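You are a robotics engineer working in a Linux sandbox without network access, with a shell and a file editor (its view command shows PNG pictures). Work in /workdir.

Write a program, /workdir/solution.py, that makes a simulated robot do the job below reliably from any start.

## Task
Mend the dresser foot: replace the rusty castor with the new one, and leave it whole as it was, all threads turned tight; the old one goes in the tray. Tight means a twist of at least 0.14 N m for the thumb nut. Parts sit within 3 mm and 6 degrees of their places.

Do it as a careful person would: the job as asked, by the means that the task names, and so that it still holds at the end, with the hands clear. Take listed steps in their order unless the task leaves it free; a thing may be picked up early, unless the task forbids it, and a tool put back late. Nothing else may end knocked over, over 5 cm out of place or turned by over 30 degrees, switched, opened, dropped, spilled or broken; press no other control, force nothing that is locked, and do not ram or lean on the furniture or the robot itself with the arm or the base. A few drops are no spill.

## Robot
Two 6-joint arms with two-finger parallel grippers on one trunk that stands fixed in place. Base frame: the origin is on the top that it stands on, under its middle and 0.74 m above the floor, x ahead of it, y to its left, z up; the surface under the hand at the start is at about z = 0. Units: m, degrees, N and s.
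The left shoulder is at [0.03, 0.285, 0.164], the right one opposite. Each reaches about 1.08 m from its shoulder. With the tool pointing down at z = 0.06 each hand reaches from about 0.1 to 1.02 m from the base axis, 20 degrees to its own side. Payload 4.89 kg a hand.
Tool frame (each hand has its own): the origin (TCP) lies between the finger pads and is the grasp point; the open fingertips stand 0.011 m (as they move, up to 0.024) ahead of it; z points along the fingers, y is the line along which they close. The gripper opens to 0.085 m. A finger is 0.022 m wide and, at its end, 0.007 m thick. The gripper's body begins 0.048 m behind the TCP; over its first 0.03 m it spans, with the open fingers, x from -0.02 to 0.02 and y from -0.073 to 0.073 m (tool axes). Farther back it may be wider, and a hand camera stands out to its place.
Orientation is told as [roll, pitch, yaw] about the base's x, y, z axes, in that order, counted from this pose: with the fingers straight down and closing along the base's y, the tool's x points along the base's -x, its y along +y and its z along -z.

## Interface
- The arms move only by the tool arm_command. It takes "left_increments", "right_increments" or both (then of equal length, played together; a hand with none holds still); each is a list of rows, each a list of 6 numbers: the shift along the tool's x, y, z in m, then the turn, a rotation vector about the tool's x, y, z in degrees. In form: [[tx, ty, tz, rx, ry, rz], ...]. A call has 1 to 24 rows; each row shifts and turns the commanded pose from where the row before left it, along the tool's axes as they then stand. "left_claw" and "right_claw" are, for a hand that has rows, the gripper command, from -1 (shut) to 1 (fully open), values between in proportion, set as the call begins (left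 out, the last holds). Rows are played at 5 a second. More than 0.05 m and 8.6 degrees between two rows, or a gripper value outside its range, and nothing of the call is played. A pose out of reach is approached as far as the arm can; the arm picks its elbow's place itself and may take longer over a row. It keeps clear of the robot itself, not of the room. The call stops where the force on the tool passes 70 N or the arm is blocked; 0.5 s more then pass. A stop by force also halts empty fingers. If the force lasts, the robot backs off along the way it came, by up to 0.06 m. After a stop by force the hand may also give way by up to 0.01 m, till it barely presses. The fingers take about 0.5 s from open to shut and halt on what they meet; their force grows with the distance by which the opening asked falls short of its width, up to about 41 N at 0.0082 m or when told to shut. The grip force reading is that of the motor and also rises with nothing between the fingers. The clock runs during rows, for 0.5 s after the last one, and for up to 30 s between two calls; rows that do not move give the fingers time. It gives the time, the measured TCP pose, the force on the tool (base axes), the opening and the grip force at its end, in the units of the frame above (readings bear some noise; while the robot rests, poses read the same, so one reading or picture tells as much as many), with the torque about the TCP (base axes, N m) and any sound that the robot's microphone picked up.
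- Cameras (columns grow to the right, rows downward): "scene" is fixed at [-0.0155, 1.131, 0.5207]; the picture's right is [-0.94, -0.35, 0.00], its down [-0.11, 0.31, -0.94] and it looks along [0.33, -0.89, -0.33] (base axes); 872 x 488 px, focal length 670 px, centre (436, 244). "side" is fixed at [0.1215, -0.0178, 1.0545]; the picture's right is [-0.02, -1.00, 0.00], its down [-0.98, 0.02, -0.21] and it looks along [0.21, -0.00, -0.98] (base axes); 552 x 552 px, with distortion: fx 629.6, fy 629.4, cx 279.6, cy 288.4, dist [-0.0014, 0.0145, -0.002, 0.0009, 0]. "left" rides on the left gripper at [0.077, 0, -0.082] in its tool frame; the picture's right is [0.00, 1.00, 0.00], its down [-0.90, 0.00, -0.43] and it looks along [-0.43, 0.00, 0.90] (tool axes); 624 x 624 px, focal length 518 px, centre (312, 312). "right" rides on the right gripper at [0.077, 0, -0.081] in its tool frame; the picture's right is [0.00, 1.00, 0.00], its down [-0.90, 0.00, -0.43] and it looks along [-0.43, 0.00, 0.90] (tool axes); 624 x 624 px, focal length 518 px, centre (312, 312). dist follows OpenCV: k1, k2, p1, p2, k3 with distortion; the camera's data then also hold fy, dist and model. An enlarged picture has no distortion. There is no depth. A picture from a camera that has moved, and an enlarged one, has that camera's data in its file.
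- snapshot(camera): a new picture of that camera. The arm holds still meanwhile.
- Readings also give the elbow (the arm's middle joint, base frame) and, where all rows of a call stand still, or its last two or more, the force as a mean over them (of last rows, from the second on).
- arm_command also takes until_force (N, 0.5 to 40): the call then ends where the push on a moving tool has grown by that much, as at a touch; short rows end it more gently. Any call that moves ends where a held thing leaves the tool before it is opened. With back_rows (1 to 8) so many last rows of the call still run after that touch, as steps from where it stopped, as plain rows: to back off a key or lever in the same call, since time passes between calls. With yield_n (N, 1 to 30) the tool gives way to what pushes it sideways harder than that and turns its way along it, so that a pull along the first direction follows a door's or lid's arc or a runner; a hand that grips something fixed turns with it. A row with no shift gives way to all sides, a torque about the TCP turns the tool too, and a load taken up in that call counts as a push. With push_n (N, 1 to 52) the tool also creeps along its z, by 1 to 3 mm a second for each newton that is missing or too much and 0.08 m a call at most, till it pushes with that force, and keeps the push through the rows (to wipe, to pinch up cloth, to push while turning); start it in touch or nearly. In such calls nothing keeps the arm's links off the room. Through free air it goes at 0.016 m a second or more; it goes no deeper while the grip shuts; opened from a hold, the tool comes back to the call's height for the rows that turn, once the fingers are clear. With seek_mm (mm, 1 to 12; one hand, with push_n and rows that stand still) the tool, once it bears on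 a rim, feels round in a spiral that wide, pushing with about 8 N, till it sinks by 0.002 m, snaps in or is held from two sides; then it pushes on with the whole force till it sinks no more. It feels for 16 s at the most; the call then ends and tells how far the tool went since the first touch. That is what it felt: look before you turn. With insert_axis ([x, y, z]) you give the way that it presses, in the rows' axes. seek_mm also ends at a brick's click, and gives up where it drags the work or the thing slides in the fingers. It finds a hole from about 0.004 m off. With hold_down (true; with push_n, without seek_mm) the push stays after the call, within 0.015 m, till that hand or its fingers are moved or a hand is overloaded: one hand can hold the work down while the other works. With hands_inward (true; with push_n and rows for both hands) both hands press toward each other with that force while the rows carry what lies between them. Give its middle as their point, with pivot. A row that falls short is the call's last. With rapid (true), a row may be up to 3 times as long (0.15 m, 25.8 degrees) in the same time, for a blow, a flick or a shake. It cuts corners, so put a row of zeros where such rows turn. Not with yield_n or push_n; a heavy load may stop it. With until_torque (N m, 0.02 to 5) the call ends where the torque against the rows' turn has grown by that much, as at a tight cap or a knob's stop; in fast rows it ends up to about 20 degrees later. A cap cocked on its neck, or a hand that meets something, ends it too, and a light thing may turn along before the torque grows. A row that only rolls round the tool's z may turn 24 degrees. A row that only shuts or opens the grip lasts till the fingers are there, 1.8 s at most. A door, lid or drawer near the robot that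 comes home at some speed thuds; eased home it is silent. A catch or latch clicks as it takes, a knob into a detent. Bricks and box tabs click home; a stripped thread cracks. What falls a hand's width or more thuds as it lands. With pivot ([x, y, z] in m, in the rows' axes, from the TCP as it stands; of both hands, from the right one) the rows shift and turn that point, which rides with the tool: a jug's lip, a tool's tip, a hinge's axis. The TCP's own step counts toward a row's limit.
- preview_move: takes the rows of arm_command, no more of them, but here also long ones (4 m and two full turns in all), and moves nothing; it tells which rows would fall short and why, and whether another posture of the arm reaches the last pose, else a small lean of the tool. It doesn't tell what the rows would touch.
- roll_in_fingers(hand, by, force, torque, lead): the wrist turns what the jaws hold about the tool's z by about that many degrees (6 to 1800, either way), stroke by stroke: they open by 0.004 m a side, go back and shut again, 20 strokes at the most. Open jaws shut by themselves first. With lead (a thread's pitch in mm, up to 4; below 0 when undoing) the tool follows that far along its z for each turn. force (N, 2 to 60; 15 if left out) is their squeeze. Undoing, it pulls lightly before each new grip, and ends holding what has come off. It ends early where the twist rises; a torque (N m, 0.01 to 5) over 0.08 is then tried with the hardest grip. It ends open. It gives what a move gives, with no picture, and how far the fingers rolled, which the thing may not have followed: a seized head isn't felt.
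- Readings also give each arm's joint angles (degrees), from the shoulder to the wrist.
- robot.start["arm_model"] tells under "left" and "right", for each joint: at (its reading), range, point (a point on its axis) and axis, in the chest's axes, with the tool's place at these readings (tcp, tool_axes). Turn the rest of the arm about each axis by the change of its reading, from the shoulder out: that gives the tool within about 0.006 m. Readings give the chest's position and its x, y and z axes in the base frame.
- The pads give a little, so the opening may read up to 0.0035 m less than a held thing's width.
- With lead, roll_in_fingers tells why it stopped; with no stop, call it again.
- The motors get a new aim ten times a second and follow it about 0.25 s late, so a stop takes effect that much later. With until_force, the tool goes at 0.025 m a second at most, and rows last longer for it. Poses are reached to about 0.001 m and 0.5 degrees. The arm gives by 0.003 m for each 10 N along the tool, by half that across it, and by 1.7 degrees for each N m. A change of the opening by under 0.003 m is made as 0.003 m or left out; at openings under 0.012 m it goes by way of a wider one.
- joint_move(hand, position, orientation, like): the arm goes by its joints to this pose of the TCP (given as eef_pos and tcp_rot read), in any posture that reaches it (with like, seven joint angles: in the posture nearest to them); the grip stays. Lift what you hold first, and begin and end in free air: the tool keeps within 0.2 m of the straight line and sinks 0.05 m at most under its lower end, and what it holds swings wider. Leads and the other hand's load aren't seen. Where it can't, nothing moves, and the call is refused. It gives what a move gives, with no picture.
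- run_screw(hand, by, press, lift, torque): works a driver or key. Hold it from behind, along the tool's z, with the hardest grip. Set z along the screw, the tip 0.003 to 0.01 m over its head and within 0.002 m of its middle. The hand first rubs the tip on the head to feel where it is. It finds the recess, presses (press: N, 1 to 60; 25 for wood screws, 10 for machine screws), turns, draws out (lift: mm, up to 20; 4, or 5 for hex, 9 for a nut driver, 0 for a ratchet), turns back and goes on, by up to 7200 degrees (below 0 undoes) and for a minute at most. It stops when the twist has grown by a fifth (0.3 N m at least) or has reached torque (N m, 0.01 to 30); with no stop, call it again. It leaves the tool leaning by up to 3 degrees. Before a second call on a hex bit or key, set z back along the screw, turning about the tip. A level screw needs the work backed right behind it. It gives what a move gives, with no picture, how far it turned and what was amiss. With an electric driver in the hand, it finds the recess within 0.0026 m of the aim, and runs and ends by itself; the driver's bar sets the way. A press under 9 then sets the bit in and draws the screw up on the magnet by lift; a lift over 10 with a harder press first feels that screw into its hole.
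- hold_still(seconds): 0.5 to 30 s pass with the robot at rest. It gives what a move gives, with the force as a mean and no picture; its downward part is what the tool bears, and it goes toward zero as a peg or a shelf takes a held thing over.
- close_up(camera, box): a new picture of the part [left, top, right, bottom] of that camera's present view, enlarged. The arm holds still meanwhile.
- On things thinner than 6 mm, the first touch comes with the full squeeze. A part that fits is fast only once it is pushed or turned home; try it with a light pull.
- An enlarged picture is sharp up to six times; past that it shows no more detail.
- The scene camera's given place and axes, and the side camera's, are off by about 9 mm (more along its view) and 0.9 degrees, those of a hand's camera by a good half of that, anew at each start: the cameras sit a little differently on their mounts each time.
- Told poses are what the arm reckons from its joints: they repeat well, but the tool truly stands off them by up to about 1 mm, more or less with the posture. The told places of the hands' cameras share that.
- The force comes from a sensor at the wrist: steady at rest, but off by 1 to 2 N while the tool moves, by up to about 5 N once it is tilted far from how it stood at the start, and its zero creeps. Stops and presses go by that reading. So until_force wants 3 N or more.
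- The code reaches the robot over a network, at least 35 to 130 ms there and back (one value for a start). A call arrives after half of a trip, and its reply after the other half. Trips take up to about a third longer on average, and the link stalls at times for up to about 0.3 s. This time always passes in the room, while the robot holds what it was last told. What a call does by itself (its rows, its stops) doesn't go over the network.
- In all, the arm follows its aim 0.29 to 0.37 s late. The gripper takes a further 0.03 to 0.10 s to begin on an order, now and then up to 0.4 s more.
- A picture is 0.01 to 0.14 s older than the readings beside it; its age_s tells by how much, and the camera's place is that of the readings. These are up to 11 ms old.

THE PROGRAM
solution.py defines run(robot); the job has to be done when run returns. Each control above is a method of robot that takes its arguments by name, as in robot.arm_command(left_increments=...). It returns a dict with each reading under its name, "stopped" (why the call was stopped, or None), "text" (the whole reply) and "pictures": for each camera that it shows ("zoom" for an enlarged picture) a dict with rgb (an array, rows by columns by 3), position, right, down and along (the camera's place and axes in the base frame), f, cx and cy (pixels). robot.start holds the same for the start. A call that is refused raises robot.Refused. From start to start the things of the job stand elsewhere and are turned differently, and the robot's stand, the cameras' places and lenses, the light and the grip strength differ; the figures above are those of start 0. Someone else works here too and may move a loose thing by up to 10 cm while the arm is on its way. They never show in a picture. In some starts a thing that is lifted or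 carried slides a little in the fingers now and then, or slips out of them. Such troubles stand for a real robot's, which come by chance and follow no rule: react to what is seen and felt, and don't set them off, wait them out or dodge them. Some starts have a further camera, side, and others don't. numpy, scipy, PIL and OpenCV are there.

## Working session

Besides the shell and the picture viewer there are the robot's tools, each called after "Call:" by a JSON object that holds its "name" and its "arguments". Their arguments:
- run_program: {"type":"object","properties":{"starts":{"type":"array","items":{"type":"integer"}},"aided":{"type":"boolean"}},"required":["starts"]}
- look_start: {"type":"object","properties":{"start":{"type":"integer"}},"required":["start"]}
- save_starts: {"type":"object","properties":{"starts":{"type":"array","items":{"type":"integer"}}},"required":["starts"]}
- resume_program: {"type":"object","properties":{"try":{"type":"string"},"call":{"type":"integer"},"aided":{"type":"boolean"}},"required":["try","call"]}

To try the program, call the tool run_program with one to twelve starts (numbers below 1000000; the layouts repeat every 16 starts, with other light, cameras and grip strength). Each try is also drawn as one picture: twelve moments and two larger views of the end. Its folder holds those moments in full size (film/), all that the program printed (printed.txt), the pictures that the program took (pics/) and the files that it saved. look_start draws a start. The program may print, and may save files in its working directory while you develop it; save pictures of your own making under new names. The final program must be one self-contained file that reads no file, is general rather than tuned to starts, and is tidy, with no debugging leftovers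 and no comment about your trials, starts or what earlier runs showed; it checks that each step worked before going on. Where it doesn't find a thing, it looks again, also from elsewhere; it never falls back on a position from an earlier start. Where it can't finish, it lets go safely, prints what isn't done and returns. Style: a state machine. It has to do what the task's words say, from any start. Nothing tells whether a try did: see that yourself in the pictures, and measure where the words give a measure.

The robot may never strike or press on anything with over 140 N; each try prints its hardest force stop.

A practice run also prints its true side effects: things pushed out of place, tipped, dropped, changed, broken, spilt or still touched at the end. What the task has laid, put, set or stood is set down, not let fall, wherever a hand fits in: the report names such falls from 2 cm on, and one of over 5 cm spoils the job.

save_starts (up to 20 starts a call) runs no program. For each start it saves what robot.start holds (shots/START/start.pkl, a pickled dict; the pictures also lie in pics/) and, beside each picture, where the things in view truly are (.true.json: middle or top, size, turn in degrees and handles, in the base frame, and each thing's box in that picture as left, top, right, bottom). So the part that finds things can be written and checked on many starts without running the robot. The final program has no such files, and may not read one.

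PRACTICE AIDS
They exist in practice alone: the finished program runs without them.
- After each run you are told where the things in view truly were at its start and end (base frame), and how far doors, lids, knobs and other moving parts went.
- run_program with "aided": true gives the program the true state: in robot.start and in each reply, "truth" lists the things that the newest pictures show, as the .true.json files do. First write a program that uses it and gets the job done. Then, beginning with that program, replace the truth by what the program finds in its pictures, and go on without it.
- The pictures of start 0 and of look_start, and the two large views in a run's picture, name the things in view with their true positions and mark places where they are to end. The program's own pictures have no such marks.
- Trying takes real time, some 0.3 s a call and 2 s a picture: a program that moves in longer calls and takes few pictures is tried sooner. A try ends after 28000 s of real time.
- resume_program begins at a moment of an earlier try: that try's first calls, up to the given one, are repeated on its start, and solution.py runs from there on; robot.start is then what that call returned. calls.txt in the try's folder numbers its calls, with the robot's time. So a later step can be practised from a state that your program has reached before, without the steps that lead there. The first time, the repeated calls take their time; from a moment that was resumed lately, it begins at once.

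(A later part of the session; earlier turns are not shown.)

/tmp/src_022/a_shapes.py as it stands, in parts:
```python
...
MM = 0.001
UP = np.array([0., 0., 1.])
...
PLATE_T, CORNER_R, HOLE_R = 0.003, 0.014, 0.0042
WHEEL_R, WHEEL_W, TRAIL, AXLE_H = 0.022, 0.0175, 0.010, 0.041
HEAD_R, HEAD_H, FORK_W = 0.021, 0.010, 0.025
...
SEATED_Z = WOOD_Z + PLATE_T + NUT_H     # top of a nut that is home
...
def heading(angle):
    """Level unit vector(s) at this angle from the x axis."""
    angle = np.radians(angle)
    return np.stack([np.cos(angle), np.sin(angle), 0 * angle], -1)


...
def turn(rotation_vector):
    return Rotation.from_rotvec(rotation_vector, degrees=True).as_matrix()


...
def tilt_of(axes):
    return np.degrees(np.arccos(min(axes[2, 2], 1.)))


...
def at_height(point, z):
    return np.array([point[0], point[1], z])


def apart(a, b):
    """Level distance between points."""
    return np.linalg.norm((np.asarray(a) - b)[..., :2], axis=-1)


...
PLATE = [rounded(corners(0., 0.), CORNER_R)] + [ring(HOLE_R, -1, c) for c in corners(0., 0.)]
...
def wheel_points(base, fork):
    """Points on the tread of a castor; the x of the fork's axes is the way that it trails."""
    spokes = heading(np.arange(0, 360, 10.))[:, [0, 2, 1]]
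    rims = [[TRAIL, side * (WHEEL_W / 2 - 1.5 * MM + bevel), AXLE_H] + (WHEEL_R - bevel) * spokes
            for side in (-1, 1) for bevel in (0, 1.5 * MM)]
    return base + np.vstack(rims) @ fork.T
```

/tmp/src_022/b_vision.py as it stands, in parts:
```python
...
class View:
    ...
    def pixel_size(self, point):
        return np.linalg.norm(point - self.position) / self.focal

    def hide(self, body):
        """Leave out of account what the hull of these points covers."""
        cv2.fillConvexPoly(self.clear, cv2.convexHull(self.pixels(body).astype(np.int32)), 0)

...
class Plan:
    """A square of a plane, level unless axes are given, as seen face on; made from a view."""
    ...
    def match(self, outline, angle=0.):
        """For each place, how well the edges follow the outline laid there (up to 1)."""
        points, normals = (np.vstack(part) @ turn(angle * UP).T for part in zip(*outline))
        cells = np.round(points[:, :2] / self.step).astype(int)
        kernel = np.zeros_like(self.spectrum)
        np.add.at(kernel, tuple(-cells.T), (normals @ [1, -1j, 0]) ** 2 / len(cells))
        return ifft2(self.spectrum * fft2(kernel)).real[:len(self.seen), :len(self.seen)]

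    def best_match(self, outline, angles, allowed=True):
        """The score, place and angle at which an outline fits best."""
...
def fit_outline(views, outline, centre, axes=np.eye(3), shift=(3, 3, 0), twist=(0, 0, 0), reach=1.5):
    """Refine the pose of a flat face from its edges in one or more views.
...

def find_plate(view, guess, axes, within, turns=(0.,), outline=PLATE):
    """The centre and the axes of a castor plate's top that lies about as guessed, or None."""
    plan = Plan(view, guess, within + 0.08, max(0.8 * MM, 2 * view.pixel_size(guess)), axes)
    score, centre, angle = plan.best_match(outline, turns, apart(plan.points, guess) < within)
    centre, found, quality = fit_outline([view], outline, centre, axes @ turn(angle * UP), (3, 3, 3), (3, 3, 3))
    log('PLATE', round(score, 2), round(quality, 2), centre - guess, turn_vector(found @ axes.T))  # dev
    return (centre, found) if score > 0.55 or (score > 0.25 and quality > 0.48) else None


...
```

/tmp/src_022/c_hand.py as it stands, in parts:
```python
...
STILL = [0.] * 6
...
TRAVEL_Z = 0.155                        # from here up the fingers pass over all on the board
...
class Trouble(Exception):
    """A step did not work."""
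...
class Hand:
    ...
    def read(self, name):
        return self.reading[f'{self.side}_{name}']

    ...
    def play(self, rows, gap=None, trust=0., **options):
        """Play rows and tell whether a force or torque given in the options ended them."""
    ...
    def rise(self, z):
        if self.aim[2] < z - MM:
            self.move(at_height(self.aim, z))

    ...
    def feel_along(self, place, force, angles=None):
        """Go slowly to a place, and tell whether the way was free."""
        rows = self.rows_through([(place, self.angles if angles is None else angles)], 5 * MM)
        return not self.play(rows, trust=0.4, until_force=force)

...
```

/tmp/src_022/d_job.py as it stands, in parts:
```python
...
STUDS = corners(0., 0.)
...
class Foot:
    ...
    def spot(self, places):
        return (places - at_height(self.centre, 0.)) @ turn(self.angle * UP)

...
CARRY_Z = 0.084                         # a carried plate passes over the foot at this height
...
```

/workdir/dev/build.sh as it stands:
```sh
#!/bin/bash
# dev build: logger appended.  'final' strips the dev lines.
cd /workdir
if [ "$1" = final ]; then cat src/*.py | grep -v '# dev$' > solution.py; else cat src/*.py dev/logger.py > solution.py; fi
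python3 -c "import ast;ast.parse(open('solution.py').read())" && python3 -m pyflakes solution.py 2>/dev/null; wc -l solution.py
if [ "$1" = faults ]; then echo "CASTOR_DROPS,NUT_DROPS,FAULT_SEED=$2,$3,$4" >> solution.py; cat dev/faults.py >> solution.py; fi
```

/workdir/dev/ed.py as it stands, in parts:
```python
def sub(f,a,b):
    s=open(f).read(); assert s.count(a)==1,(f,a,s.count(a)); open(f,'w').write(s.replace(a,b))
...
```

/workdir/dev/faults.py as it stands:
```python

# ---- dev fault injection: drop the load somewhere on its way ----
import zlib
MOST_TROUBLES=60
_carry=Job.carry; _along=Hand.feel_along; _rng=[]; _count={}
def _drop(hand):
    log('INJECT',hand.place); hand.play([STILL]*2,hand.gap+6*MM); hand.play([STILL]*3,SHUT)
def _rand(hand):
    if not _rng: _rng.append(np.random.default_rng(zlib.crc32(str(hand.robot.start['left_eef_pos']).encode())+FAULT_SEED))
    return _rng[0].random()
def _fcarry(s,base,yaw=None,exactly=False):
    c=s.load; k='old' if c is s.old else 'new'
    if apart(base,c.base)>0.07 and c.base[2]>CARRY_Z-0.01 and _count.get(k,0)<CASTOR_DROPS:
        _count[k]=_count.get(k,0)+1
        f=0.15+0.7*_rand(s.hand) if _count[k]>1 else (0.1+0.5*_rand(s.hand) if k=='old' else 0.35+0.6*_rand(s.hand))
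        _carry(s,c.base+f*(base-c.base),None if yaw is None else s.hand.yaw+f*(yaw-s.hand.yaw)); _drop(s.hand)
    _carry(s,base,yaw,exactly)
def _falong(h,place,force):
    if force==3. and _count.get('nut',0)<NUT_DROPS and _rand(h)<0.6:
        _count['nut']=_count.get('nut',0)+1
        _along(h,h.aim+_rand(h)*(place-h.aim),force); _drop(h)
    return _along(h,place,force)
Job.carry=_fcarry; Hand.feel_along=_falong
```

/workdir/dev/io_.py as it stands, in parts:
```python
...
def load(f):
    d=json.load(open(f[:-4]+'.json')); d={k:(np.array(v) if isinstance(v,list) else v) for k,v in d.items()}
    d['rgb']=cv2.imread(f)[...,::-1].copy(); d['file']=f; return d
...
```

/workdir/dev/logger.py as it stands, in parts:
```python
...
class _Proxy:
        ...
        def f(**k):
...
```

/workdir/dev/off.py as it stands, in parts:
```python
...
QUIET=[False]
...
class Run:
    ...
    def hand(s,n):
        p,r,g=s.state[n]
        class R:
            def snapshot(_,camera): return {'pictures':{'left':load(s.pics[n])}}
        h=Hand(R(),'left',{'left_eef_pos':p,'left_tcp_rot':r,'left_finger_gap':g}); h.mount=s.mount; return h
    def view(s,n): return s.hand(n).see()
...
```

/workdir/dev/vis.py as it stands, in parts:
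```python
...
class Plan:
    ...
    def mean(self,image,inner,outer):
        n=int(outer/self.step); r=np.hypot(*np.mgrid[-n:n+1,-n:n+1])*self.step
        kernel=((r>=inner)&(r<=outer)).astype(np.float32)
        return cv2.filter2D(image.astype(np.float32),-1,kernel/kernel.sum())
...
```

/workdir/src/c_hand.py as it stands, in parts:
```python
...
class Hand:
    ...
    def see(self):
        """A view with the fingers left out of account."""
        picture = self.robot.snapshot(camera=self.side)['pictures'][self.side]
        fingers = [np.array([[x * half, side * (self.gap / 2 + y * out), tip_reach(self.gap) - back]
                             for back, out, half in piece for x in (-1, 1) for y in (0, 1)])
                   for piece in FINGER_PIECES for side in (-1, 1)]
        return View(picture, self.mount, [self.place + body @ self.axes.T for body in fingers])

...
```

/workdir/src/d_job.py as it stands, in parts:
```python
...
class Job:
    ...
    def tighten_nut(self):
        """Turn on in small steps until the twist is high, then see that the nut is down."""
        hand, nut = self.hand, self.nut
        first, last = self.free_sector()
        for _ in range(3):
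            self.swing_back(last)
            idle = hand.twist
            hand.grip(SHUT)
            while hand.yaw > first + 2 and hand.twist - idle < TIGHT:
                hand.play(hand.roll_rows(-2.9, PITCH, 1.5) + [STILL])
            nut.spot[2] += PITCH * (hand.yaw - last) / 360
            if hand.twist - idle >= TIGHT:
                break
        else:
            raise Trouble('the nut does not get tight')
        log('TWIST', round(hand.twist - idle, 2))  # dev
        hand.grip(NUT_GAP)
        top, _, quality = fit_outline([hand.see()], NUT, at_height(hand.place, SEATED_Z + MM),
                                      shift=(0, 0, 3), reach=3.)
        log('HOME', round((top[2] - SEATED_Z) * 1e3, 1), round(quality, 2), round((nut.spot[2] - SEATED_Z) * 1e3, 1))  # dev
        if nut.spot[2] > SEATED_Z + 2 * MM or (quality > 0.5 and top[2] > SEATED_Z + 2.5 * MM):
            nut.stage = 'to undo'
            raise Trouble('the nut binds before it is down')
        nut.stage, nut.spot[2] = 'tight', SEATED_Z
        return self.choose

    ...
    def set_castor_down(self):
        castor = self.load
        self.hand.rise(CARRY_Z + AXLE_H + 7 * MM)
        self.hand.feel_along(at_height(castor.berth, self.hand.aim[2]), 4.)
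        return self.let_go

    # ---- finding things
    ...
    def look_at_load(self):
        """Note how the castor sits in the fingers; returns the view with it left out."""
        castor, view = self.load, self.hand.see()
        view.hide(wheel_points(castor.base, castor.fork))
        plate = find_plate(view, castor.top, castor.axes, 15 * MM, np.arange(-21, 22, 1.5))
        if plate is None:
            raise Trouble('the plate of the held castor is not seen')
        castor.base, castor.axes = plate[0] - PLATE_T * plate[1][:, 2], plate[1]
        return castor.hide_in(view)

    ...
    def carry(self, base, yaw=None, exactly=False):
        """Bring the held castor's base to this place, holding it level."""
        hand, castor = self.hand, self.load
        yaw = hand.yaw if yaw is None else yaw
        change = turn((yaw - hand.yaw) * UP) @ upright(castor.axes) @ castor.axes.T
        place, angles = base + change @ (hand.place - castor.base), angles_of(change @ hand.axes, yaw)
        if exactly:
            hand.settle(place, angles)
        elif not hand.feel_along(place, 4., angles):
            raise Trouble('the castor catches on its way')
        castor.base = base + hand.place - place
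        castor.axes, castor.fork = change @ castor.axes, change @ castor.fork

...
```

```bash
cd /workdir; n() { grep -B400 -m$3 "TROUBLE" runs/022_start$1/log.txt | grep -o "^#[0-9]*" | tail -1 | tr -d '#'; }; for s in 35; do k=$(n $s x 1); echo "== $s $k"; python3 dev/dg.py runs/022_start$s/log.txt $((k-18)) $((k+22)) -t -c | grep -v "AXIS\|COLLAR\|WOOD" | cut -c1-220; done
```

```text
== 35 305
#287 t506.0 L1r  0.197 -0.2966 0.1117 0.1 0.0 15.2 F 0.1 0.7 0.2 T -0.08 0.03 -0.01 g 0.0505 0.2 
  PLATE 0.88 0.88 [-0.0001 0.0001 0.0007] [-0.231 1.021 0.0425]
#289 t508.9 L11r until_force: 5.0 0.1971 -0.2974 0.0569 0.1 0.0 15.2 F 0.1 0.2 0.4 T 0.0 0.03 -0.01 g 0.0505 0.0 
#290 t510.4 L3r claw: -0.718 0.1971 -0.2974 0.0571 0.1 0.0 15.2 F 0.12 0.64 1.02 T -0.01 -0.11 0.0 g 0.0248 34.0 
#291 t511.4 L2r until_force: 10.0 0.1972 -0.2973 0.064 0.1 0.0 15.2 F -0.2 0.5 -3.1 T -0.04 -0.01 -0.02 g 0.0248 33.5 
@291 STATE bring_to_foot
#292 t516.9 L24r until_force: 4.0 0.2011 -0.281 0.0647 0.3 -0.2 -163.5 F 0.2 0.4 -2.9 T -0.03 0.05 -0.03 g 0.0248 34.0 
#293 t517.8 L1r until_force: 4.0 0.2022 -0.2808 0.0651 0.3 -0.2 -170.9 F 0.2 -0.3 -2.7 T 0.07 0.05 -0.03 g 0.0248 33.7 
#294 t521.2 L14r until_force: 4.0 0.202 -0.2803 0.1319 0.3 -0.2 -170.8 F 0.2 0.4 -3.0 T -0.05 0.06 -0.03 g 0.0248 33.6 
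#295 t526.9 L24r until_force: 4.0 0.2686 -0.1819 0.1321 0.2 -0.1 -170.8 F -0.3 0.0 -2.8 T 0.02 0.01 -0.03 g 0.0248 34.1 
#296 t530.7 L16r until_force: 4.0 0.3128 -0.1163 0.1312 0.3 -0.3 -170.8 F -0.4 0.4 -2.7 T -0.03 -0.04 -0.01 g 0.0248 33.6 
   T#297 new castor [0.332, -0.113, 0.081] -78.0 tilt2; new fork  -3.0
  PLATE 0.4 0.56 [-0.0004 -0.0002 0.0006] [-1.1618 3.2376 3.8334]
  STUDS {0: ([-1.1462, 0.5568]), 2: ([0.825 , 1.0565])}
@297 STATE seat_castor
  ALIGN [31.7811 34.0828 28.7176]
#298 t532.0 L2r  0.3408 -0.1119 0.1144 -0.1 2.9 -173.8 F 0.1 0.2 -0.7 T -0.15 0.02 -0.01 g 0.0248 33.5 
#299 t532.8 L1r  0.3406 -0.1121 0.1145 -0.2 3.1 -173.8 F 0.0 0.8 2.3 T -0.26 0.08 -0.03 g 0.0248 33.9 
#300 t533.7 L1r  0.3413 -0.113 0.1143 -0.2 2.9 -174.3 F -0.3 2.3 4.6 T -0.32 0.11 -0.03 g 0.0248 34.0 
   T#301 new castor [0.363, -0.11, 0.066] -83.0 tilt1; new fork  -1.4
  PLATE 0.42 0.6 [-0.0002 0.0002 -0.0008] [-1.5601 2.0392 -1.8464]
  ALIGN [2.0637 1.371 2.0493]
#302 t534.7 L1r  0.3404 -0.1143 0.1151 -1.3 5.0 -172.3 F -0.7 2.6 7.4 T -0.51 0.15 -0.06 g 0.0248 34.1 
   T#303 new castor [0.363, -0.111, 0.067] -83.0 tilt3
  PLATE 0.42 0.58 [-0.0003 -0.0008 0.0007] [-1.6452 1.1144 -2.2936]
  ALIGN [3.1393 1.8187 2.0905]
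#304 t535.6 L1r  0.3398 -0.1153 0.1153 -2.3 6.4 -170.3 F 0.4 4.0 12.6 T -0.74 0.09 -0.07 g 0.0251 33.8 
   T#305 new fork  3.6
  PLATE 0.44 0.37 [-0.0003 -0.0006 0.0011] [0.1796 1.6117 -2.2373]
@305 TROUBLE seat_castor the plate of the held castor is not seen
@305 STATE recover
@305 STATE set_castor_down
#306 t536.7 L1r  0.3393 -0.1148 0.1254 -3.3 6.2 -170.2 F -0.1 0.3 -3.2 T -0.03 0.03 -0.03 g 0.0251 34.1 
@306 TROUBLE set_castor_down a place is out of reach
@306 STATE let_go
#307 t538.5 L24r until_force: 4.0 0.3398 -0.1158 0.1159 -3.2 6.2 -170.2 F 0.0 0.7 -1.8 T -0.17 0.03 -0.02 g 0.0251 34.0 row 6 : FORCE
#308 t539.9 L3r claw: np.float64(-0.127) 0.3394 -0.115 0.1162 -3.2 6.2 -170.2 F -0.2 0.65 -0.52 T -0.05 -0.01 -0.02 g 0.0376 0.1 
#309 t540.8 L1r  0.3397 -0.1156 0.1551 -3.1 6.2 -170.2 F -0.5 0.4 -0.7 T -0.03 -0.06 -0.05 g 0.0376 0.0 
@309 STATE choose
#311 t546.2 L24r claw: 1.0 0.3794 -0.1112 0.2168 -0.1 24.2 -12.9 F 0.1 -0.3 0.5 T 0.02 0.02 0.0 g 0.0851 0.1 
#312 t547.3 L2r claw: 1.0 0.3826 -0.1114 0.2215 0.1 25.5 0.0 F 0.2 -0.4 0.1 T 0.06 0.03 0.0 g 0.0851 0.1 
   T#313 new castor [0.362, -0.112, 0.062] -84.0 tilt7; new fork  1.0
  FOOT [0.3492 -0.112 0.049 ] 9.1
@313 STATE take_new_castor
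#315 t549.4 L1r claw: 1.0 0.3729 -0.114 0.2614 0.1 25.4 0.1 F 0.6 0.0 -0.1 T 0.0 0.11 0.0 g 0.0851 0.2 
#318 t553.4 L16r claw: 1.0 0.3397 -0.0451 0.2345 -0.1 -0.1 -90.0 F 0.1 0.1 0.2 T 0.01 0.02 -0.01 g 0.0851 0.2 
  LOOSE 0.85 [0.3477 -0.1133 0.0595] [-5.9655 -4.0785 7.0156] 7.2
#321 t570.4 L16r claw: 1.0 0.3812 -0.1136 0.2122 0.1 25.7 0.1 F 0.8 -0.1 0.1 T -0.01 0.12 0.04 g 0.0851 0.1 
  PLATE 0.9 0.97 [-0.0003 -0.0005 -0.0003] [0.5539 0.6361 0.0113]
  FORK 1.5 0.89
  CASTOR [0.3476 -0.114 0.0562] 7.0 -171.5 6.4
  GRASP [8.6941 -2.9874 -5.6582] 0.0 2.0668
#324 t572.6 L6r claw: 0.176 0.3345 -0.1059 0.1644 -5.9 -2.9 8.6 F 0.3 0.2 0.1 T 0.0 0.06 -0.04 g 0.0505 0.1 
#325 t573.4 L1r  0.3348 -0.1061 0.1581 -5.9 -2.9 8.5 F -0.1 0.0 0.2 T 0.01 0.0 -0.02 g 0.0505 0.1 
  PLATE 0.88 0.94 [-0.0001 0.0003 0.0005] [-0.5721 -0.3547 -0.0753]
#327 t576.4 L11r until_force: 5.0 0.3386 -0.1109 0.104 -5.9 -2.9 8.5 F 0.0 0.1 0.5 T 0.01 0.01 -0.03 g 0.0505 0.0 
```

```bash
cd /workdir; n() { awk '/^#/{k=$1} /TROUBLE start_nut/{print substr(k,2); exit}' runs/022_start$1/log.txt; }; for s in 33 35; do k=$(n $s); echo "== $s $k"; python3 dev/dg.py runs/022_start$s/log.txt $((k-22)) $((k+9)) -t -c | grep -v "AXIS\|COLLAR\|SECTOR\|WAY\|FORK" | cut -c1-200; done
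```

```text
== 33 391
#370 t685.2 L24r claw: 1.0 0.3583 -0.0527 0.2122 0.2 22.0 -25.3 F 0.3 0.0 -0.4 T -0.05 0.09 -0.01 g 0.0853 0.1 
#371 t686.7 L4r claw: 1.0 0.364 -0.0523 0.2217 0.5 25.7 0.3 F 0.3 -0.7 -0.3 T 0.03 0.08 -0.06 g 0.0853 0.0 
   T#372 new castor [0.343, -0.05, 0.054] -84.0; new fork  -1.2
  WOOD 0.87 [-0.0006 0.0002 0. ] 6.0
  PLATE 0.91 0.98 [0.0004 0.0002 -0.0011] [0.0984 0.3037 0.0736]
  FOOT [0.3291 -0.0517 0.049 ] 6.1
@372 STATE take_nut
#373 t690.5 L13r claw: -0.153 0.3541 0.0088 0.1548 0.0 0.1 -70.1 F 1.1 -1.1 -0.6 T 0.15 0.16 0.0 g 0.0365 0.1 
#374 t691.7 L2r  0.3545 0.0083 0.1034 0.0 0.2 -70.0 F 0.5 -0.6 -0.6 T 0.07 0.08 0.0 g 0.0365 0.0 
  NUT [-0.0959 -0.686 0. ]
#376 t692.7 L1r  0.3538 0.0081 0.0912 0.0 0.2 -70.0 F 1.2 -1.2 0.0 T 0.15 0.18 0.01 g 0.0365 0.1 
#377 t694.1 L3r until_force: 5.0 0.3538 0.0082 0.0774 0.0 0.2 -70.0 F 0.9 -0.6 0.0 T 0.07 0.14 0.0 g 0.0365 0.0 
#378 t695.6 L3r claw: -0.718 0.3538 0.0083 0.0775 0.0 -0.3 -70.0 F 0.72 -0.78 0.22 T 0.12 0.06 0.0 g 0.0232 42.1 
#379 t697.4 L5r until_force: 5.0 0.3539 0.0076 0.0994 -0.1 -0.3 -70.0 F 0.9 -0.5 -1.1 T 0.06 0.14 -0.01 g 0.0232 41.6 
#380 t700.5 L12r until_force: 3.0 0.2967 -0.0062 0.0997 0.0 -0.3 -70.0 F 1.6 -0.3 -1.0 T 0.03 0.23 -0.02 g 0.0232 41.5 
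#381 t701.7 L2r  0.2968 -0.0061 0.0995 -0.4 0.0 -23.9 F 1.5 -0.7 -1.6 T 0.1 0.24 -0.01 g 0.0232 42.0 
   T#382 nut [0.297, -0.007, 0.079] -1.0
  NUT HELD [0.8297 -0.6004 0. ]
#383 t702.8 L1r  0.2958 -0.0067 0.0994 -0.4 0.0 -24.0 F 1.4 -0.7 -1.1 T 0.11 0.2 0.0 g 0.0232 42.3 
#384 t703.7 L1r  0.2954 -0.0058 0.0994 0.3 -0.1 -24.0 F 1.4 -0.5 -1.1 T 0.06 0.22 -0.01 g 0.0232 42.3 
#385 t706.0 L9r until_force: 4.0 0.2954 -0.0051 0.0892 0.3 -0.1 -24.0 F 0.5 -1.0 0.1 T 0.12 0.08 0.0 g 0.0232 42.2 row 8 : FORCE
  TOUCH 0.2
@385 STATE start_nut
#386 t708.6 L9r claw: -0.718 push_n: 7.0 until_torque: 0.15 0.2949 -0.005 0.0892 -0.1 0.0 -113.9 F -0.8 1.5 7.7 T 0.21 0.28 0.02 g 0.0232 42.2 
#387 t709.9 L3r  0.295 -0.0051 0.0892 0.0 0.1 -113.8 F 0.92 -0.47 2.21 T 0.13 0.18 -0.01 g 0.0232 42.3 
#388 t711.3 L3r  0.2951 -0.0051 0.0892 0.0 0.1 -113.9 F 1.43 -1.0 -0.24 T 0.16 0.21 -0.01 g 0.0232 42.2 
#389 t712.6 L3r  0.295 -0.0052 0.09 0.0 0.1 -113.9 F 1.17 -0.78 -1.25 T 0.1 0.21 -0.01 g 0.0232 42.6 
#390 t714.0 L3r  0.2951 -0.0052 0.0909 0.0 0.1 -113.9 F 1.11 -0.75 -1.24 T 0.15 0.21 -0.01 g 0.0232 41.7 
#391 t715.3 L3r  0.2953 -0.0052 0.0928 0.0 0.1 -113.9 F 0.94 -0.63 -1.41 T 0.09 0.16 -0.02 g 0.0232 42.1 
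  PULL free -1.41 0.0
@391 TROUBLE start_nut the thread does not take the nut
@391 STATE recover
@391 STATE lay_nut
#392 t716.5 L2r until_force: 5.0 0.295 -0.0051 0.0974 0.0 0.1 -113.9 F 0.6 0.0 -1.4 T -0.01 0.11 -0.01 g 0.0232 42.0 
#393 t717.7 L2r  0.2949 -0.0052 0.098 0.0 0.1 -70.1 F 1.4 -0.6 -1.8 T 0.07 0.2 -0.03 g 0.0232 41.9 
#394 t720.8 L12r until_force: 3.0 0.3526 0.0089 0.0972 0.0 0.1 -69.7 F 0.7 -0.1 -0.5 T -0.02 0.11 -0.01 g 0.0232 42.7 
#395 t723.3 L16r until_force: 4.0 0.3526 0.0089 0.078 0.0 0.1 -69.7 F 0.7 -0.5 0.2 T 0.03 0.08 0.01 g 0.0232 42.2 row 10 : FORCE
  TOUCH 0.0
#396 t724.9 L3r claw: -0.153 0.3526 0.0089 0.078 0.0 0.1 -69.7 F 0.76 -0.54 -0.22 T 0.08 0.11 0.0 g 0.0359 0.1 
@396 STATE choose
#397 t726.1 L2r  0.3524 0.0098 0.1548 0.0 0.1 -69.7 F 0.5 -0.6 -0.6 T 0.08 0.09 -0.02 g 0.0359 0.0 
#399 t729.5 L13r claw: 1.0 0.3636 -0.0516 0.2223 -0.2 25.8 -0.2 F 0.8 -1.2 -1.1 T 0.11 0.21 -0.08 g 0.0853 0.1 
   T#400 dresser foot [0.351, -0.036, 0.04] -86.0; new castor [0.342, -0.044, 0.054] -86.0; nut [0.4, -0.091, 0.057] -63.0; nut [0.354, 0.006, 0.057] -47.0; nut [0.355, -0.109, 0.057] -129.0
  WOOD 0.86 [-0.0019 0.0057 0. ] 4.3
  PLATE 0.92 0.99 [0. 0.0007 -0.0007] [0.2644 0.3793 0.0065]
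  FOOT [0.3273 -0.0452 0.049 ] 4.3
@400 STATE find_stray_nut
== 35 375
   T#353 new castor [0.364, -0.111, 0.054] -81.0
  WOOD 0.81 [-0.0004 0.0005 0. ] 9.1
  PLATE 0.91 0.98 [0.0005 -0.0006 -0.0012] [-0.1112 0.5107 -0.1179]
  FOOT [0.3494 -0.1127 0.049 ] 9.0
@353 STATE take_nut
#354 t603.8 L13r claw: -0.153 0.3691 -0.0497 0.1553 -0.2 -0.1 -68.9 F 0.3 0.3 0.4 T -0.02 0.04 -0.01 g 0.0363 0.1 
#355 t604.9 L2r  0.3691 -0.0495 0.1038 -0.2 0.0 -68.9 F 0.1 0.3 0.5 T -0.03 0.03 -0.01 g 0.0363 0.0 
  NUT [-0.0484 0.2906 0. ]
#357 t605.8 L1r  0.3699 -0.0502 0.0904 0.3 0.0 -68.9 F -0.1 0.3 0.1 T -0.05 0.0 -0.02 g 0.0363 0.2 
#358 t606.6 L1r  0.3686 -0.0505 0.0912 -0.2 0.0 -69.4 F 0.1 0.9 -0.3 T -0.12 0.03 -0.01 g 0.0363 0.1 
#359 t607.5 L1r  0.3691 -0.0493 0.0913 -0.2 0.0 -68.9 F -0.2 0.6 0.0 T -0.06 -0.01 -0.01 g 0.0363 0.0 
#360 t608.7 L3r until_force: 5.0 0.3692 -0.0491 0.0776 -0.2 0.0 -68.9 F 0.2 0.4 0.2 T -0.05 0.05 -0.01 g 0.0363 0.0 
#361 t610.2 L3r claw: -0.718 0.3691 -0.0491 0.0777 0.3 0.0 -68.9 F 0.36 0.51 0.49 T -0.01 0.05 -0.01 g 0.0231 33.0 
#362 t611.9 L5r until_force: 5.0 0.3691 -0.0496 0.0999 0.3 0.0 -68.9 F 0.3 0.7 -0.7 T -0.08 0.07 -0.03 g 0.0231 33.0 
#363 t614.9 L12r until_force: 3.0 0.3139 -0.0695 0.0995 0.3 0.0 -68.9 F 0.3 0.3 -0.6 T -0.01 0.06 -0.01 g 0.0231 33.4 
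#364 t616.2 L3r  0.3139 -0.0696 0.0998 0.3 0.0 -20.8 F 0.4 0.2 -0.4 T -0.01 0.08 -0.01 g 0.0231 33.2 
   T#365 nut [0.316, -0.07, 0.075] 2.0
  NUT HELD [-1.1325 0.4776 0. ]
#366 t617.1 L1r  0.3152 -0.0703 0.0997 0.3 0.0 -20.9 F 0.1 0.7 -0.4 T -0.08 0.04 -0.01 g 0.0231 33.1 
#367 t617.9 L1r  0.3151 -0.069 0.0997 -0.4 0.0 -20.9 F -0.1 0.3 -0.3 T -0.03 0.0 0.0 g 0.0231 33.2 
#368 t618.8 L1r  0.3152 -0.0702 0.0996 0.3 0.0 -20.9 F -0.3 0.6 -0.2 T -0.05 -0.02 -0.01 g 0.0231 33.6 
#369 t620.7 L9r until_force: 4.0 0.3155 -0.0704 0.0919 0.3 0.0 -20.9 F -0.1 0.2 0.7 T -0.01 0.0 -0.01 g 0.0231 33.1 row 7 : FORCE
  TOUCH 2.9
@369 STATE start_nut
#370 t623.2 L9r claw: -0.718 push_n: 7.0 until_torque: 0.15 0.3152 -0.0707 0.0919 0.0 -0.1 -111.0 F -0.9 -0.6 6.9 T -0.06 0.04 0.02 g 0.0231 33.2 
#371 t624.4 L3r  0.3152 -0.0707 0.0919 0.0 0.0 -111.0 F -0.47 1.2 3.07 T -0.04 0.02 0.0 g 0.0231 33.7 
#372 t625.7 L3r  0.3148 -0.0695 0.0916 -0.1 0.0 -111.1 F -0.77 2.13 0.68 T -0.03 -0.01 -0.02 g 0.0231 33.6 
#373 t626.9 L3r  0.3148 -0.0695 0.0916 -0.1 0.0 -111.0 F -1.03 3.4 -1.4 T -0.04 -0.04 -0.02 g 0.0231 33.3 
#374 t628.2 L3r  0.3152 -0.0701 0.0935 -0.1 0.0 -111.0 F -1.06 2.53 -1.36 T -0.01 0.01 -0.02 g 0.0231 33.1 
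#375 t629.4 L3r  0.3149 -0.0701 0.0953 0.0 -0.1 -111.0 F -0.03 0.38 -0.64 T -0.08 0.01 -0.02 g 0.0231 33.6 
  PULL free -0.64 0.0
@375 TROUBLE start_nut the thread does not take the nut
@375 STATE recover
@375 STATE lay_nut
#376 t630.3 L1r until_force: 5.0 0.3149 -0.0701 0.0972 0.0 0.0 -111.0 F 0.1 0.3 -0.7 T -0.03 0.03 -0.02 g 0.0231 33.0 
#377 t631.4 L2r  0.315 -0.07 0.0976 0.2 0.1 -67.3 F 0.2 0.4 -0.4 T -0.04 0.05 -0.04 g 0.0231 32.5 
#378 t634.4 L12r until_force: 3.0 0.3702 -0.0511 0.0972 0.2 0.1 -67.4 F 0.0 0.3 -0.7 T -0.04 0.03 -0.01 g 0.0231 33.5 
#379 t636.5 L16r until_force: 4.0 0.37 -0.0515 0.0808 0.2 0.1 -67.4 F 0.1 0.0 0.6 T -0.01 0.02 0.0 g 0.0231 33.3 row 7 : FORCE
  TOUCH 2.8
#380 t637.9 L3r claw: -0.153 0.37 -0.0515 0.0808 0.2 0.1 -67.4 F -0.02 0.27 0.4 T -0.01 0.01 -0.01 g 0.0363 0.0 
@380 STATE choose
#381 t639.0 L2r  0.37 -0.0509 0.1554 -0.3 -0.4 -66.9 F -0.1 0.0 -0.3 T 0.02 0.01 -0.02 g 0.0363 0.2 
#383 t642.3 L13r claw: 1.0 0.384 -0.1128 0.2221 0.0 25.7 -0.1 F 0.4 0.3 0.2 T -0.04 0.08 0.04 g 0.0851 0.0 
   T#384 nut [0.371, -0.052, 0.057] -45.0
  WOOD 0.78 [-0.0001 -0.0008 0. ] 9.7
  PLATE 0.92 1.0 [0.0005 0.0003 -0.0012] [-0.15 0.4779 -0.3922]
  FOOT [0.3498 -0.1132 0.049 ] 9.3
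@384 STATE take_nut
```

```bash
cd /workdir; cat > /tmp/t.py <<'E'
exec(open('/workdir/dev/off.py').read())
r=Run(sys.argv[1])
for n in sorted(r.truth):
    if int(sys.argv[2])<=n<=int(sys.argv[3]): print(n,[(t[0][:7],t[1],t[2]) for t in r.truth[n] if t[0] in('dresser foot','nut','new castor')])
E
python3 /tmp/t.py 022_start33 370 402;  python3 /tmp/t.py 022_start35 350 385
```

```text
372 [('dresser', [0.352, -0.041, 0.04], -84.0), ('new cas', [0.343, -0.05, 0.054], -84.0), ('nut', [0.401, -0.094, 0.057], -62.0), ('nut', [0.354, 0.008, 0.057], -47.0), ('nut', [0.357, -0.112, 0.057], -128.0)]
375 [('dresser', [0.352, -0.041, 0.04], -84.0), ('new cas', [0.343, -0.05, 0.054], -84.0), ('nut', [0.401, -0.094, 0.057], -62.0), ('nut', [0.354, 0.008, 0.057], -47.0), ('nut', [0.357, -0.112, 0.057], -128.0)]
382 [('dresser', [0.352, -0.041, 0.04], -84.0), ('new cas', [0.343, -0.05, 0.054], -84.0), ('nut', [0.401, -0.094, 0.057], -62.0), ('nut', [0.297, -0.007, 0.079], -1.0), ('nut', [0.357, -0.112, 0.057], -128.0)]
400 [('dresser', [0.351, -0.036, 0.04], -86.0), ('new cas', [0.342, -0.044, 0.054], -86.0), ('nut', [0.4, -0.091, 0.057], -63.0), ('nut', [0.354, 0.006, 0.057], -47.0), ('nut', [0.355, -0.109, 0.057], -129.0)]
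353 [('dresser', [0.373, -0.1, 0.04], -81.0), ('new cas', [0.364, -0.111, 0.054], -81.0), ('nut', [0.424, -0.15, 0.057], -58.0), ('nut', [0.37, -0.05, 0.057], -44.0), ('nut', [0.38, -0.171, 0.057], -125.0)]
356 [('dresser', [0.373, -0.1, 0.04], -81.0), ('new cas', [0.364, -0.111, 0.054], -81.0), ('nut', [0.424, -0.15, 0.057], -58.0), ('nut', [0.37, -0.05, 0.057], -44.0), ('nut', [0.38, -0.171, 0.057], -125.0)]
365 [('dresser', [0.373, -0.1, 0.04], -81.0), ('new cas', [0.364, -0.111, 0.054], -81.0), ('nut', [0.424, -0.15, 0.057], -58.0), ('nut', [0.316, -0.07, 0.075], 2.0), ('nut', [0.38, -0.171, 0.057], -125.0)]
384 [('dresser', [0.373, -0.101, 0.04], -81.0), ('new cas', [0.364, -0.111, 0.054], -81.0), ('nut', [0.424, -0.151, 0.057], -58.0), ('nut', [0.371, -0.052, 0.057], -45.0), ('nut', [0.381, -0.172, 0.057], -124.0)]
```

```bash
cd /workdir; cat > solution.py <<'E'
def run(robot):
    r = robot.snapshot(camera='left')
    print([(t['name'], t['centre']) for t in r['truth'] if 'centre' in t and t['name'] in ('dresser foot', 'thumb nut')])
E
sed -n 383,400p runs/022_start33/calls.txt | cut -c1-100
```

```text
383 702.8 s arm_command
384 703.7 s arm_command
385 706.0 s arm_command
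386 708.6 s arm_command
387 709.9 s arm_command
388 711.3 s arm_command
389 712.6 s arm_command
390 714.0 s arm_command
391 715.3 s arm_command
392 716.5 s arm_command
393 717.7 s arm_command
394 720.8 s arm_command
395 723.3 s arm_command
396 724.9 s arm_command
397 726.1 s arm_command
398 726.2 s preview_move
399 729.5 s arm_command
400 729.6 s snapshot
```

Call:
{"name": "resume_program", "arguments": {"try": "022_start33", "call": 391, "aided": true}}

```text
start 33: the program ran to its end; ended at 715 s after 1 calls; force stops 0; side effects: castor nut1 is still touched; picture: runs/023_start33/film.png
truly, at the start (base frame, m): dresser foot middle [0.355, -0.047, 0.04], turned -83.0 degrees; new castor middle [0.266, -0.349, 0.014], turned 94.0 degrees; thumb nut middle [0.388, -0.052, 0.06], turned -83.0 degrees; thumb nut middle [0.299, -0.014, 0.06], turned -83.0 degrees; thumb nut middle [0.311, -0.11, 0.06], turned -83.0 degrees; rusty castor middle [0.347, -0.057, 0.054], turned -83.0 degrees; scrap tray top [0.259, 0.209, 0.013], turned -86.0 degrees; dresser foot leaflet middle [0.656, -0.059, 0.133], turned -87.0 degrees; rusty castor wheel middle [0.323, -0.06, 0.09], turned to -0.0 degrees (shut 0.0, open 360.0); rusty castor fork middle [0.332, -0.059, 0.067], turned to 0.0 degrees (shut 0.0, open 360.0); castor work board middle [0.332, -0.031, 0.005], turned -86.0 degrees; tray middle [0.259, 0.209, 0.023], turned -86.0 degrees; new castor wheel middle [0.29, -0.347, 0.05], turned to -0.0 degrees (shut 0.0, open 360.0); new castor fork middle [0.281, -0.348, 0.027], turned to -0.0 degrees (shut 0.0, open 360.0)
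truly, at the end (base frame, m): dresser foot middle [0.351, -0.036, 0.04], turned -86.0 degrees; new castor middle [0.342, -0.044, 0.054], turned -86.0 degrees; thumb nut middle [0.4, -0.091, 0.057], turned -63.0 degrees; thumb nut middle [0.294, -0.007, 0.072], turned -91.0 degrees; thumb nut middle [0.355, -0.109, 0.057], turned -129.0 degrees; rusty castor middle [0.282, 0.212, 0.018], turned -82.0 degrees; scrap tray top [0.26, 0.209, 0.013], turned -86.0 degrees; new castor wheel middle [0.318, -0.046, 0.09], turned to 1.8 degrees (shut 0.0, open 360.0); new castor fork middle [0.327, -0.046, 0.067], turned to -1.2 degrees (shut 0.0, open 360.0); castor work board middle [0.332, -0.032, 0.005], turned -86.0 degrees; rusty castor wheel middle [0.258, 0.208, 0.054], turned to -5.9 degrees (shut 0.0, open 360.0); rusty castor fork middle [0.267, 0.21, 0.031], turned to 5.7 degrees (shut 0.0, open 360.0); tray middle [0.26, 0.209, 0.023], turned -86.0 degrees; dresser foot leaflet middle [0.656, -0.059, 0.133], turned -87.0 degrees
truly, parts that move: rusty castor wheel turns from 0 (shut) to 360 (open) degrees: -0 at the start, -5.9 to -0 on the way, -5.9 at the end; rusty castor fork turns from 0 (shut) to 360 (open) degrees: 0 at the start, -2.5 to 7.8 on the way, 5.7 at the end; new castor wheel turns from 0 (shut) to 360 (open) degrees: -0 at the start, -0 to 1.8 on the way, 1.8 at the end; new castor fork turns from 0 (shut) to 360 (open) degrees: -0 at the start, -3.5 to 0.3 on the way, -1.2 at the end
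[('dresser foot', [0.351, -0.036, 0.04]), ('thumb nut', [0.4, -0.091, 0.057]), ('thumb nut', [0.294, -0.007, 0.072]), ('thumb nut', [0.355, -0.109, 0.057])]
```

Call:
{"name": "resume_program", "arguments": {"try": "022_start33", "call": 385, "aided": true}}

```text
start 33: the program ran to its end; ended at 706 s after 1 calls; force stops 0; side effects: castor nut1 is still touched; picture: runs/024_start33/film.png
truly, at the start (base frame, m): dresser foot middle [0.355, -0.047, 0.04], turned -83.0 degrees; new castor middle [0.266, -0.349, 0.014], turned 94.0 degrees; thumb nut middle [0.388, -0.052, 0.06], turned -83.0 degrees; thumb nut middle [0.299, -0.014, 0.06], turned -83.0 degrees; thumb nut middle [0.311, -0.11, 0.06], turned -83.0 degrees; rusty castor middle [0.347, -0.057, 0.054], turned -83.0 degrees; scrap tray top [0.259, 0.209, 0.013], turned -86.0 degrees; dresser foot leaflet middle [0.656, -0.059, 0.133], turned -87.0 degrees; rusty castor wheel middle [0.323, -0.06, 0.09], turned to -0.0 degrees (shut 0.0, open 360.0); rusty castor fork middle [0.332, -0.059, 0.067], turned to 0.0 degrees (shut 0.0, open 360.0); castor work board middle [0.332, -0.031, 0.005], turned -86.0 degrees; tray middle [0.259, 0.209, 0.023], turned -86.0 degrees; new castor wheel middle [0.29, -0.347, 0.05], turned to -0.0 degrees (shut 0.0, open 360.0); new castor fork middle [0.281, -0.348, 0.027], turned to -0.0 degrees (shut 0.0, open 360.0)
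truly, at the end (base frame, m): dresser foot middle [0.351, -0.036, 0.04], turned -86.0 degrees; new castor middle [0.342, -0.044, 0.054], turned -86.0 degrees; thumb nut middle [0.4, -0.091, 0.057], turned -63.0 degrees; thumb nut middle [0.297, -0.006, 0.068], turned -1.0 degrees; thumb nut middle [0.355, -0.109, 0.057], turned -129.0 degrees; rusty castor middle [0.282, 0.212, 0.018], turned -82.0 degrees; scrap tray top [0.26, 0.209, 0.013], turned -86.0 degrees; new castor wheel middle [0.318, -0.046, 0.09], turned to 1.8 degrees (shut 0.0, open 360.0); new castor fork middle [0.327, -0.045, 0.067], turned to -1.2 degrees (shut 0.0, open 360.0); castor work board middle [0.332, -0.031, 0.005], turned -86.0 degrees; rusty castor wheel middle [0.258, 0.208, 0.054], turned to -5.9 degrees (shut 0.0, open 360.0); rusty castor fork middle [0.267, 0.21, 0.031], turned to 5.7 degrees (shut 0.0, open 360.0); tray middle [0.26, 0.209, 0.023], turned -86.0 degrees; dresser foot leaflet middle [0.656, -0.059, 0.133], turned -87.0 degrees
truly, parts that move: rusty castor wheel turns from 0 (shut) to 360 (open) degrees: -0 at the start, -5.9 to -0 on the way, -5.9 at the end; rusty castor fork turns from 0 (shut) to 360 (open) degrees: 0 at the start, -2.5 to 7.8 on the way, 5.7 at the end; new castor wheel turns from 0 (shut) to 360 (open) degrees: -0 at the start, -0 to 1.8 on the way, 1.8 at the end; new castor fork turns from 0 (shut) to 360 (open) degrees: -0 at the start, -3.5 to 0.3 on the way, -1.2 at the end
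[('dresser foot', [0.351, -0.036, 0.04]), ('thumb nut', [0.4, -0.091, 0.057]), ('thumb nut', [0.297, -0.006, 0.068]), ('thumb nut', [0.355, -0.109, 0.057])]
```

```bash
cd /workdir; cat dev/ed.py; python3 - <<'E'
exec(open('/workdir/dev/ed.py').read())
sub(V,'''def find_plate(view, guess, axes, within, turns=(0.,), outline=PLATE):
    """The centre and the axes of a castor plate's top that lies about as guessed, or None."""
    plan = Plan(view, guess, within + 0.08, max(0.8 * MM, 2 * view.pixel_size(guess)), axes)
    score, centre, angle = plan.best_match(outline, turns, apart(plan.points, guess) < within)
    centre, found, quality = fit_outline([view], outline, centre, axes @ turn(angle * UP), (3, 3, 3), (3, 3, 3))
''','''def find_plate(view, guess, axes, within, turns=(0.,), sags=(0.,), outline=PLATE):
    """The centre and the axes of a plate's top, or None; it may be turned and lower than guessed."""
    step = max(0.8 * MM, 2 * view.pixel_size(guess))
    plans = (Plan(view, guess - sag * UP, within + 0.08, step, axes) for sag in sags)
    matches = (plan.best_match(outline, turns, apart(plan.points, guess) < within) for plan in plans)
    score, centre, angle = max(matches, key=lambda match: match[0])
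    centre, found, quality = fit_outline([view], outline, centre, axes @ turn(angle * UP),
                                         shift=(3, 3, 3), twist=(3, 3, 3))
''')
sub(H,'''        """A view with the fingers left out of account."""
''','''        """A view, taken once the arm is at rest, with the fingers left out of account."""
        self.play([STILL])
''')
sub(J,'''        plate = find_plate(view, castor.top, castor.axes, 15 * MM, np.arange(-21, 22, 1.5))
''','''        turns, sags = np.arange(-21, 22, 1.5), np.arange(0, 13, 3) * MM
        plate = find_plate(view, castor.top, castor.axes, 15 * MM, turns, sags)
''')
sub(J,'''        nut.stage, nut.spot[2] = 'tight', SEATED_Z
''','''        nut.stage, nut.spot = 'tight', at_height(STUDS[nut.stud], SEATED_Z)
''')
sub(J,'''        castor = self.load
        self.hand.rise(CARRY_Z + AXLE_H + 7 * MM)
        self.hand.feel_along(at_height(castor.berth, self.hand.aim[2]), 4.)
        return self.let_go
''','''        hand, berth = self.hand, self.load.berth
        if apart(hand.place, berth) > 0.02:
            hand.rise(TRAVEL_Z)
            hand.feel_along(at_height(berth, TRAVEL_Z), 4.)
        return self.let_go
''')
sub(J,'''        hand, castor = self.hand, self.load
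        yaw = hand.yaw if yaw is None else yaw
''','''        hand, castor = self.hand, self.load
        if hand.gap < FORK_W - 4 * MM:
            raise Trouble('the fingers have slid off the fork')
        yaw = hand.yaw if yaw is None else yaw
''')
E
sed -i 's/h=Hand(R(),.left.,{/Hand.play=lambda *a,**k: None\n        h=Hand(R(),"left",{/' dev/off.py
cat > /tmp/held.py <<'E'
exec(open('/workdir/dev/off.py').read())
QUIET[0]=True
from multiprocessing import Pool
def one(name):
    r=Run(name); out=[]
    for n in r.pics:
        if r.st.get(n) not in ('put_in_tray','bring_to_foot','seat_castor'): continue
        who='rusty' if r.st[n]=='put_in_tray' else 'new'
        t=[t for t in r.truth.get(n,[]) if t[0]==who+' castor']; f=[t for t in r.truth.get(n,[]) if t[0]==who+' fork']
        if not t or not f: continue
        t=t[0]; ang=t[2]+90; base=np.array(t[1])-0.014*heading(ang)-5*MM*UP
        row=[]
        for up in (0,8):
          for sags in ((0.,),np.arange(0,13,3)*MM):
            v=r.view(n); ax=turn(ang*UP); b=base+up*MM*UP
            v.hide(wheel_points(b,turn((ang+180+f[0][2])*UP)))
            p=find_plate(v,b+PLATE_T*UP,ax,15*MM,np.arange(-6,7,1.5),sags)
            row.append(None if p is None else np.r_[(p[0]-PLATE_T*UP-base)*1e3,tilt_of(p[1])-t[3]])
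        out.append((name,n,t[3],row))
    return out
names=[os.path.basename(d) for d in glob.glob('/workdir/runs/022_*')+glob.glob('/workdir/runs/019_*')]
with Pool(8) as p: res=sum(p.map(one,names),[])
for k,lab in enumerate(['0/old','0/new','8/old','8/new']):
    e=np.array([r[3][k] for r in res if r[3][k] is not None]); print(lab,len(e),'/',len(res),'mean',e.mean(0).round(2),'sd',e.std(0).round(2),'max',abs(e).max(0).round(1))
for r in res:
    if r[3][1] is None or r[3][3] is None or abs(r[3][1]).max()>2.5 or abs(r[3][3]).max()>2.5: print(r[:3],[None if x is None else x.round(1).tolist() for x in r[3]])
E
nproc; time python3 /tmp/held.py
```

```text
def sub(f,a,b):
    s=open(f).read(); assert s.count(a)==1,(f,a,s.count(a)); open(f,'w').write(s.replace(a,b))
def between(f,a,b,new):
    s=open(f).read(); assert s.count(a)==1,(f,a,s.count(a)); i=s.index(a); j=s.index(b,i+1) if b else len(s); open(f,'w').write(s[:i]+new+s[j:])
A='/workdir/src/a_shapes.py'; J='/workdir/src/d_job.py'; H='/workdir/src/c_hand.py'; V='/workdir/src/b_vision.py'
2
0/old 119 / 119 mean [ 0.02 -0.01  0.71  0.11] sd [0.52 0.43 0.54 0.59] max [1.3 1.2 2.4 1.3]
0/new 119 / 119 mean [ 0.02 -0.01  0.71  0.11] sd [0.52 0.43 0.54 0.59] max [1.3 1.2 2.4 1.3]
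8/old 96 / 119 mean [-1.09 -0.08  7.99  2.4 ] sd [1.92 1.76 1.16 1.08] max [ 6.8  5.  10.8  4.8]
8/new 119 / 119 mean [ 0.02 -0.01  0.72  0.12] sd [0.52 0.43 0.56 0.6 ] max [1.3 1.2 2.1 1.3]
real	0m45.084s
user	1m23.305s
sys	0m3.505s
```

```bash
cd /workdir; python3 - <<'E'
exec(open('/workdir/dev/ed.py').read())
sub(J,"np.arange(0, 13, 3) * MM","np.arange(-3, 25, 3) * MM")
E
sed -i 's/for up in (0,8):/for up in (0,19.5):/; s/np.arange(0,13,3)\*MM/np.arange(-3,25,3)*MM/' /tmp/held.py; python3 /tmp/held.py; dev/build.sh
```

```text
0/old 119 / 119 mean [ 0.02 -0.01  0.71  0.11] sd [0.52 0.43 0.54 0.59] max [1.3 1.2 2.4 1.3]
0/new 119 / 119 mean [ 0.02 -0.01  0.74  0.06] sd [0.52 0.43 0.63 0.64] max [1.3 1.2 3.5 2.3]
8/old 9 / 119 mean [-1.56 -1.09 18.62  1.61] sd [1.76 0.99 1.72 1.42] max [ 4.3  3.1 20.6  5.2]
8/new 119 / 119 mean [ 0.02 -0.01  0.72  0.14] sd [0.52 0.43 0.56 0.61] max [1.3 1.2 2.1 1.3]
('022_start37', 288, 2) [[0.4, 0.1, 1.9, 0.5], [0.4, 0.0, 3.5, -1.1], None, [0.4, 0.1, 1.9, 0.6]]
('019_start30', 256, 3) [[1.0, 0.9, 1.3, 0.3], [1.0, 0.8, 2.9, -2.3], None, [1.0, 0.8, 1.2, 0.5]]
1484 solution.py
```

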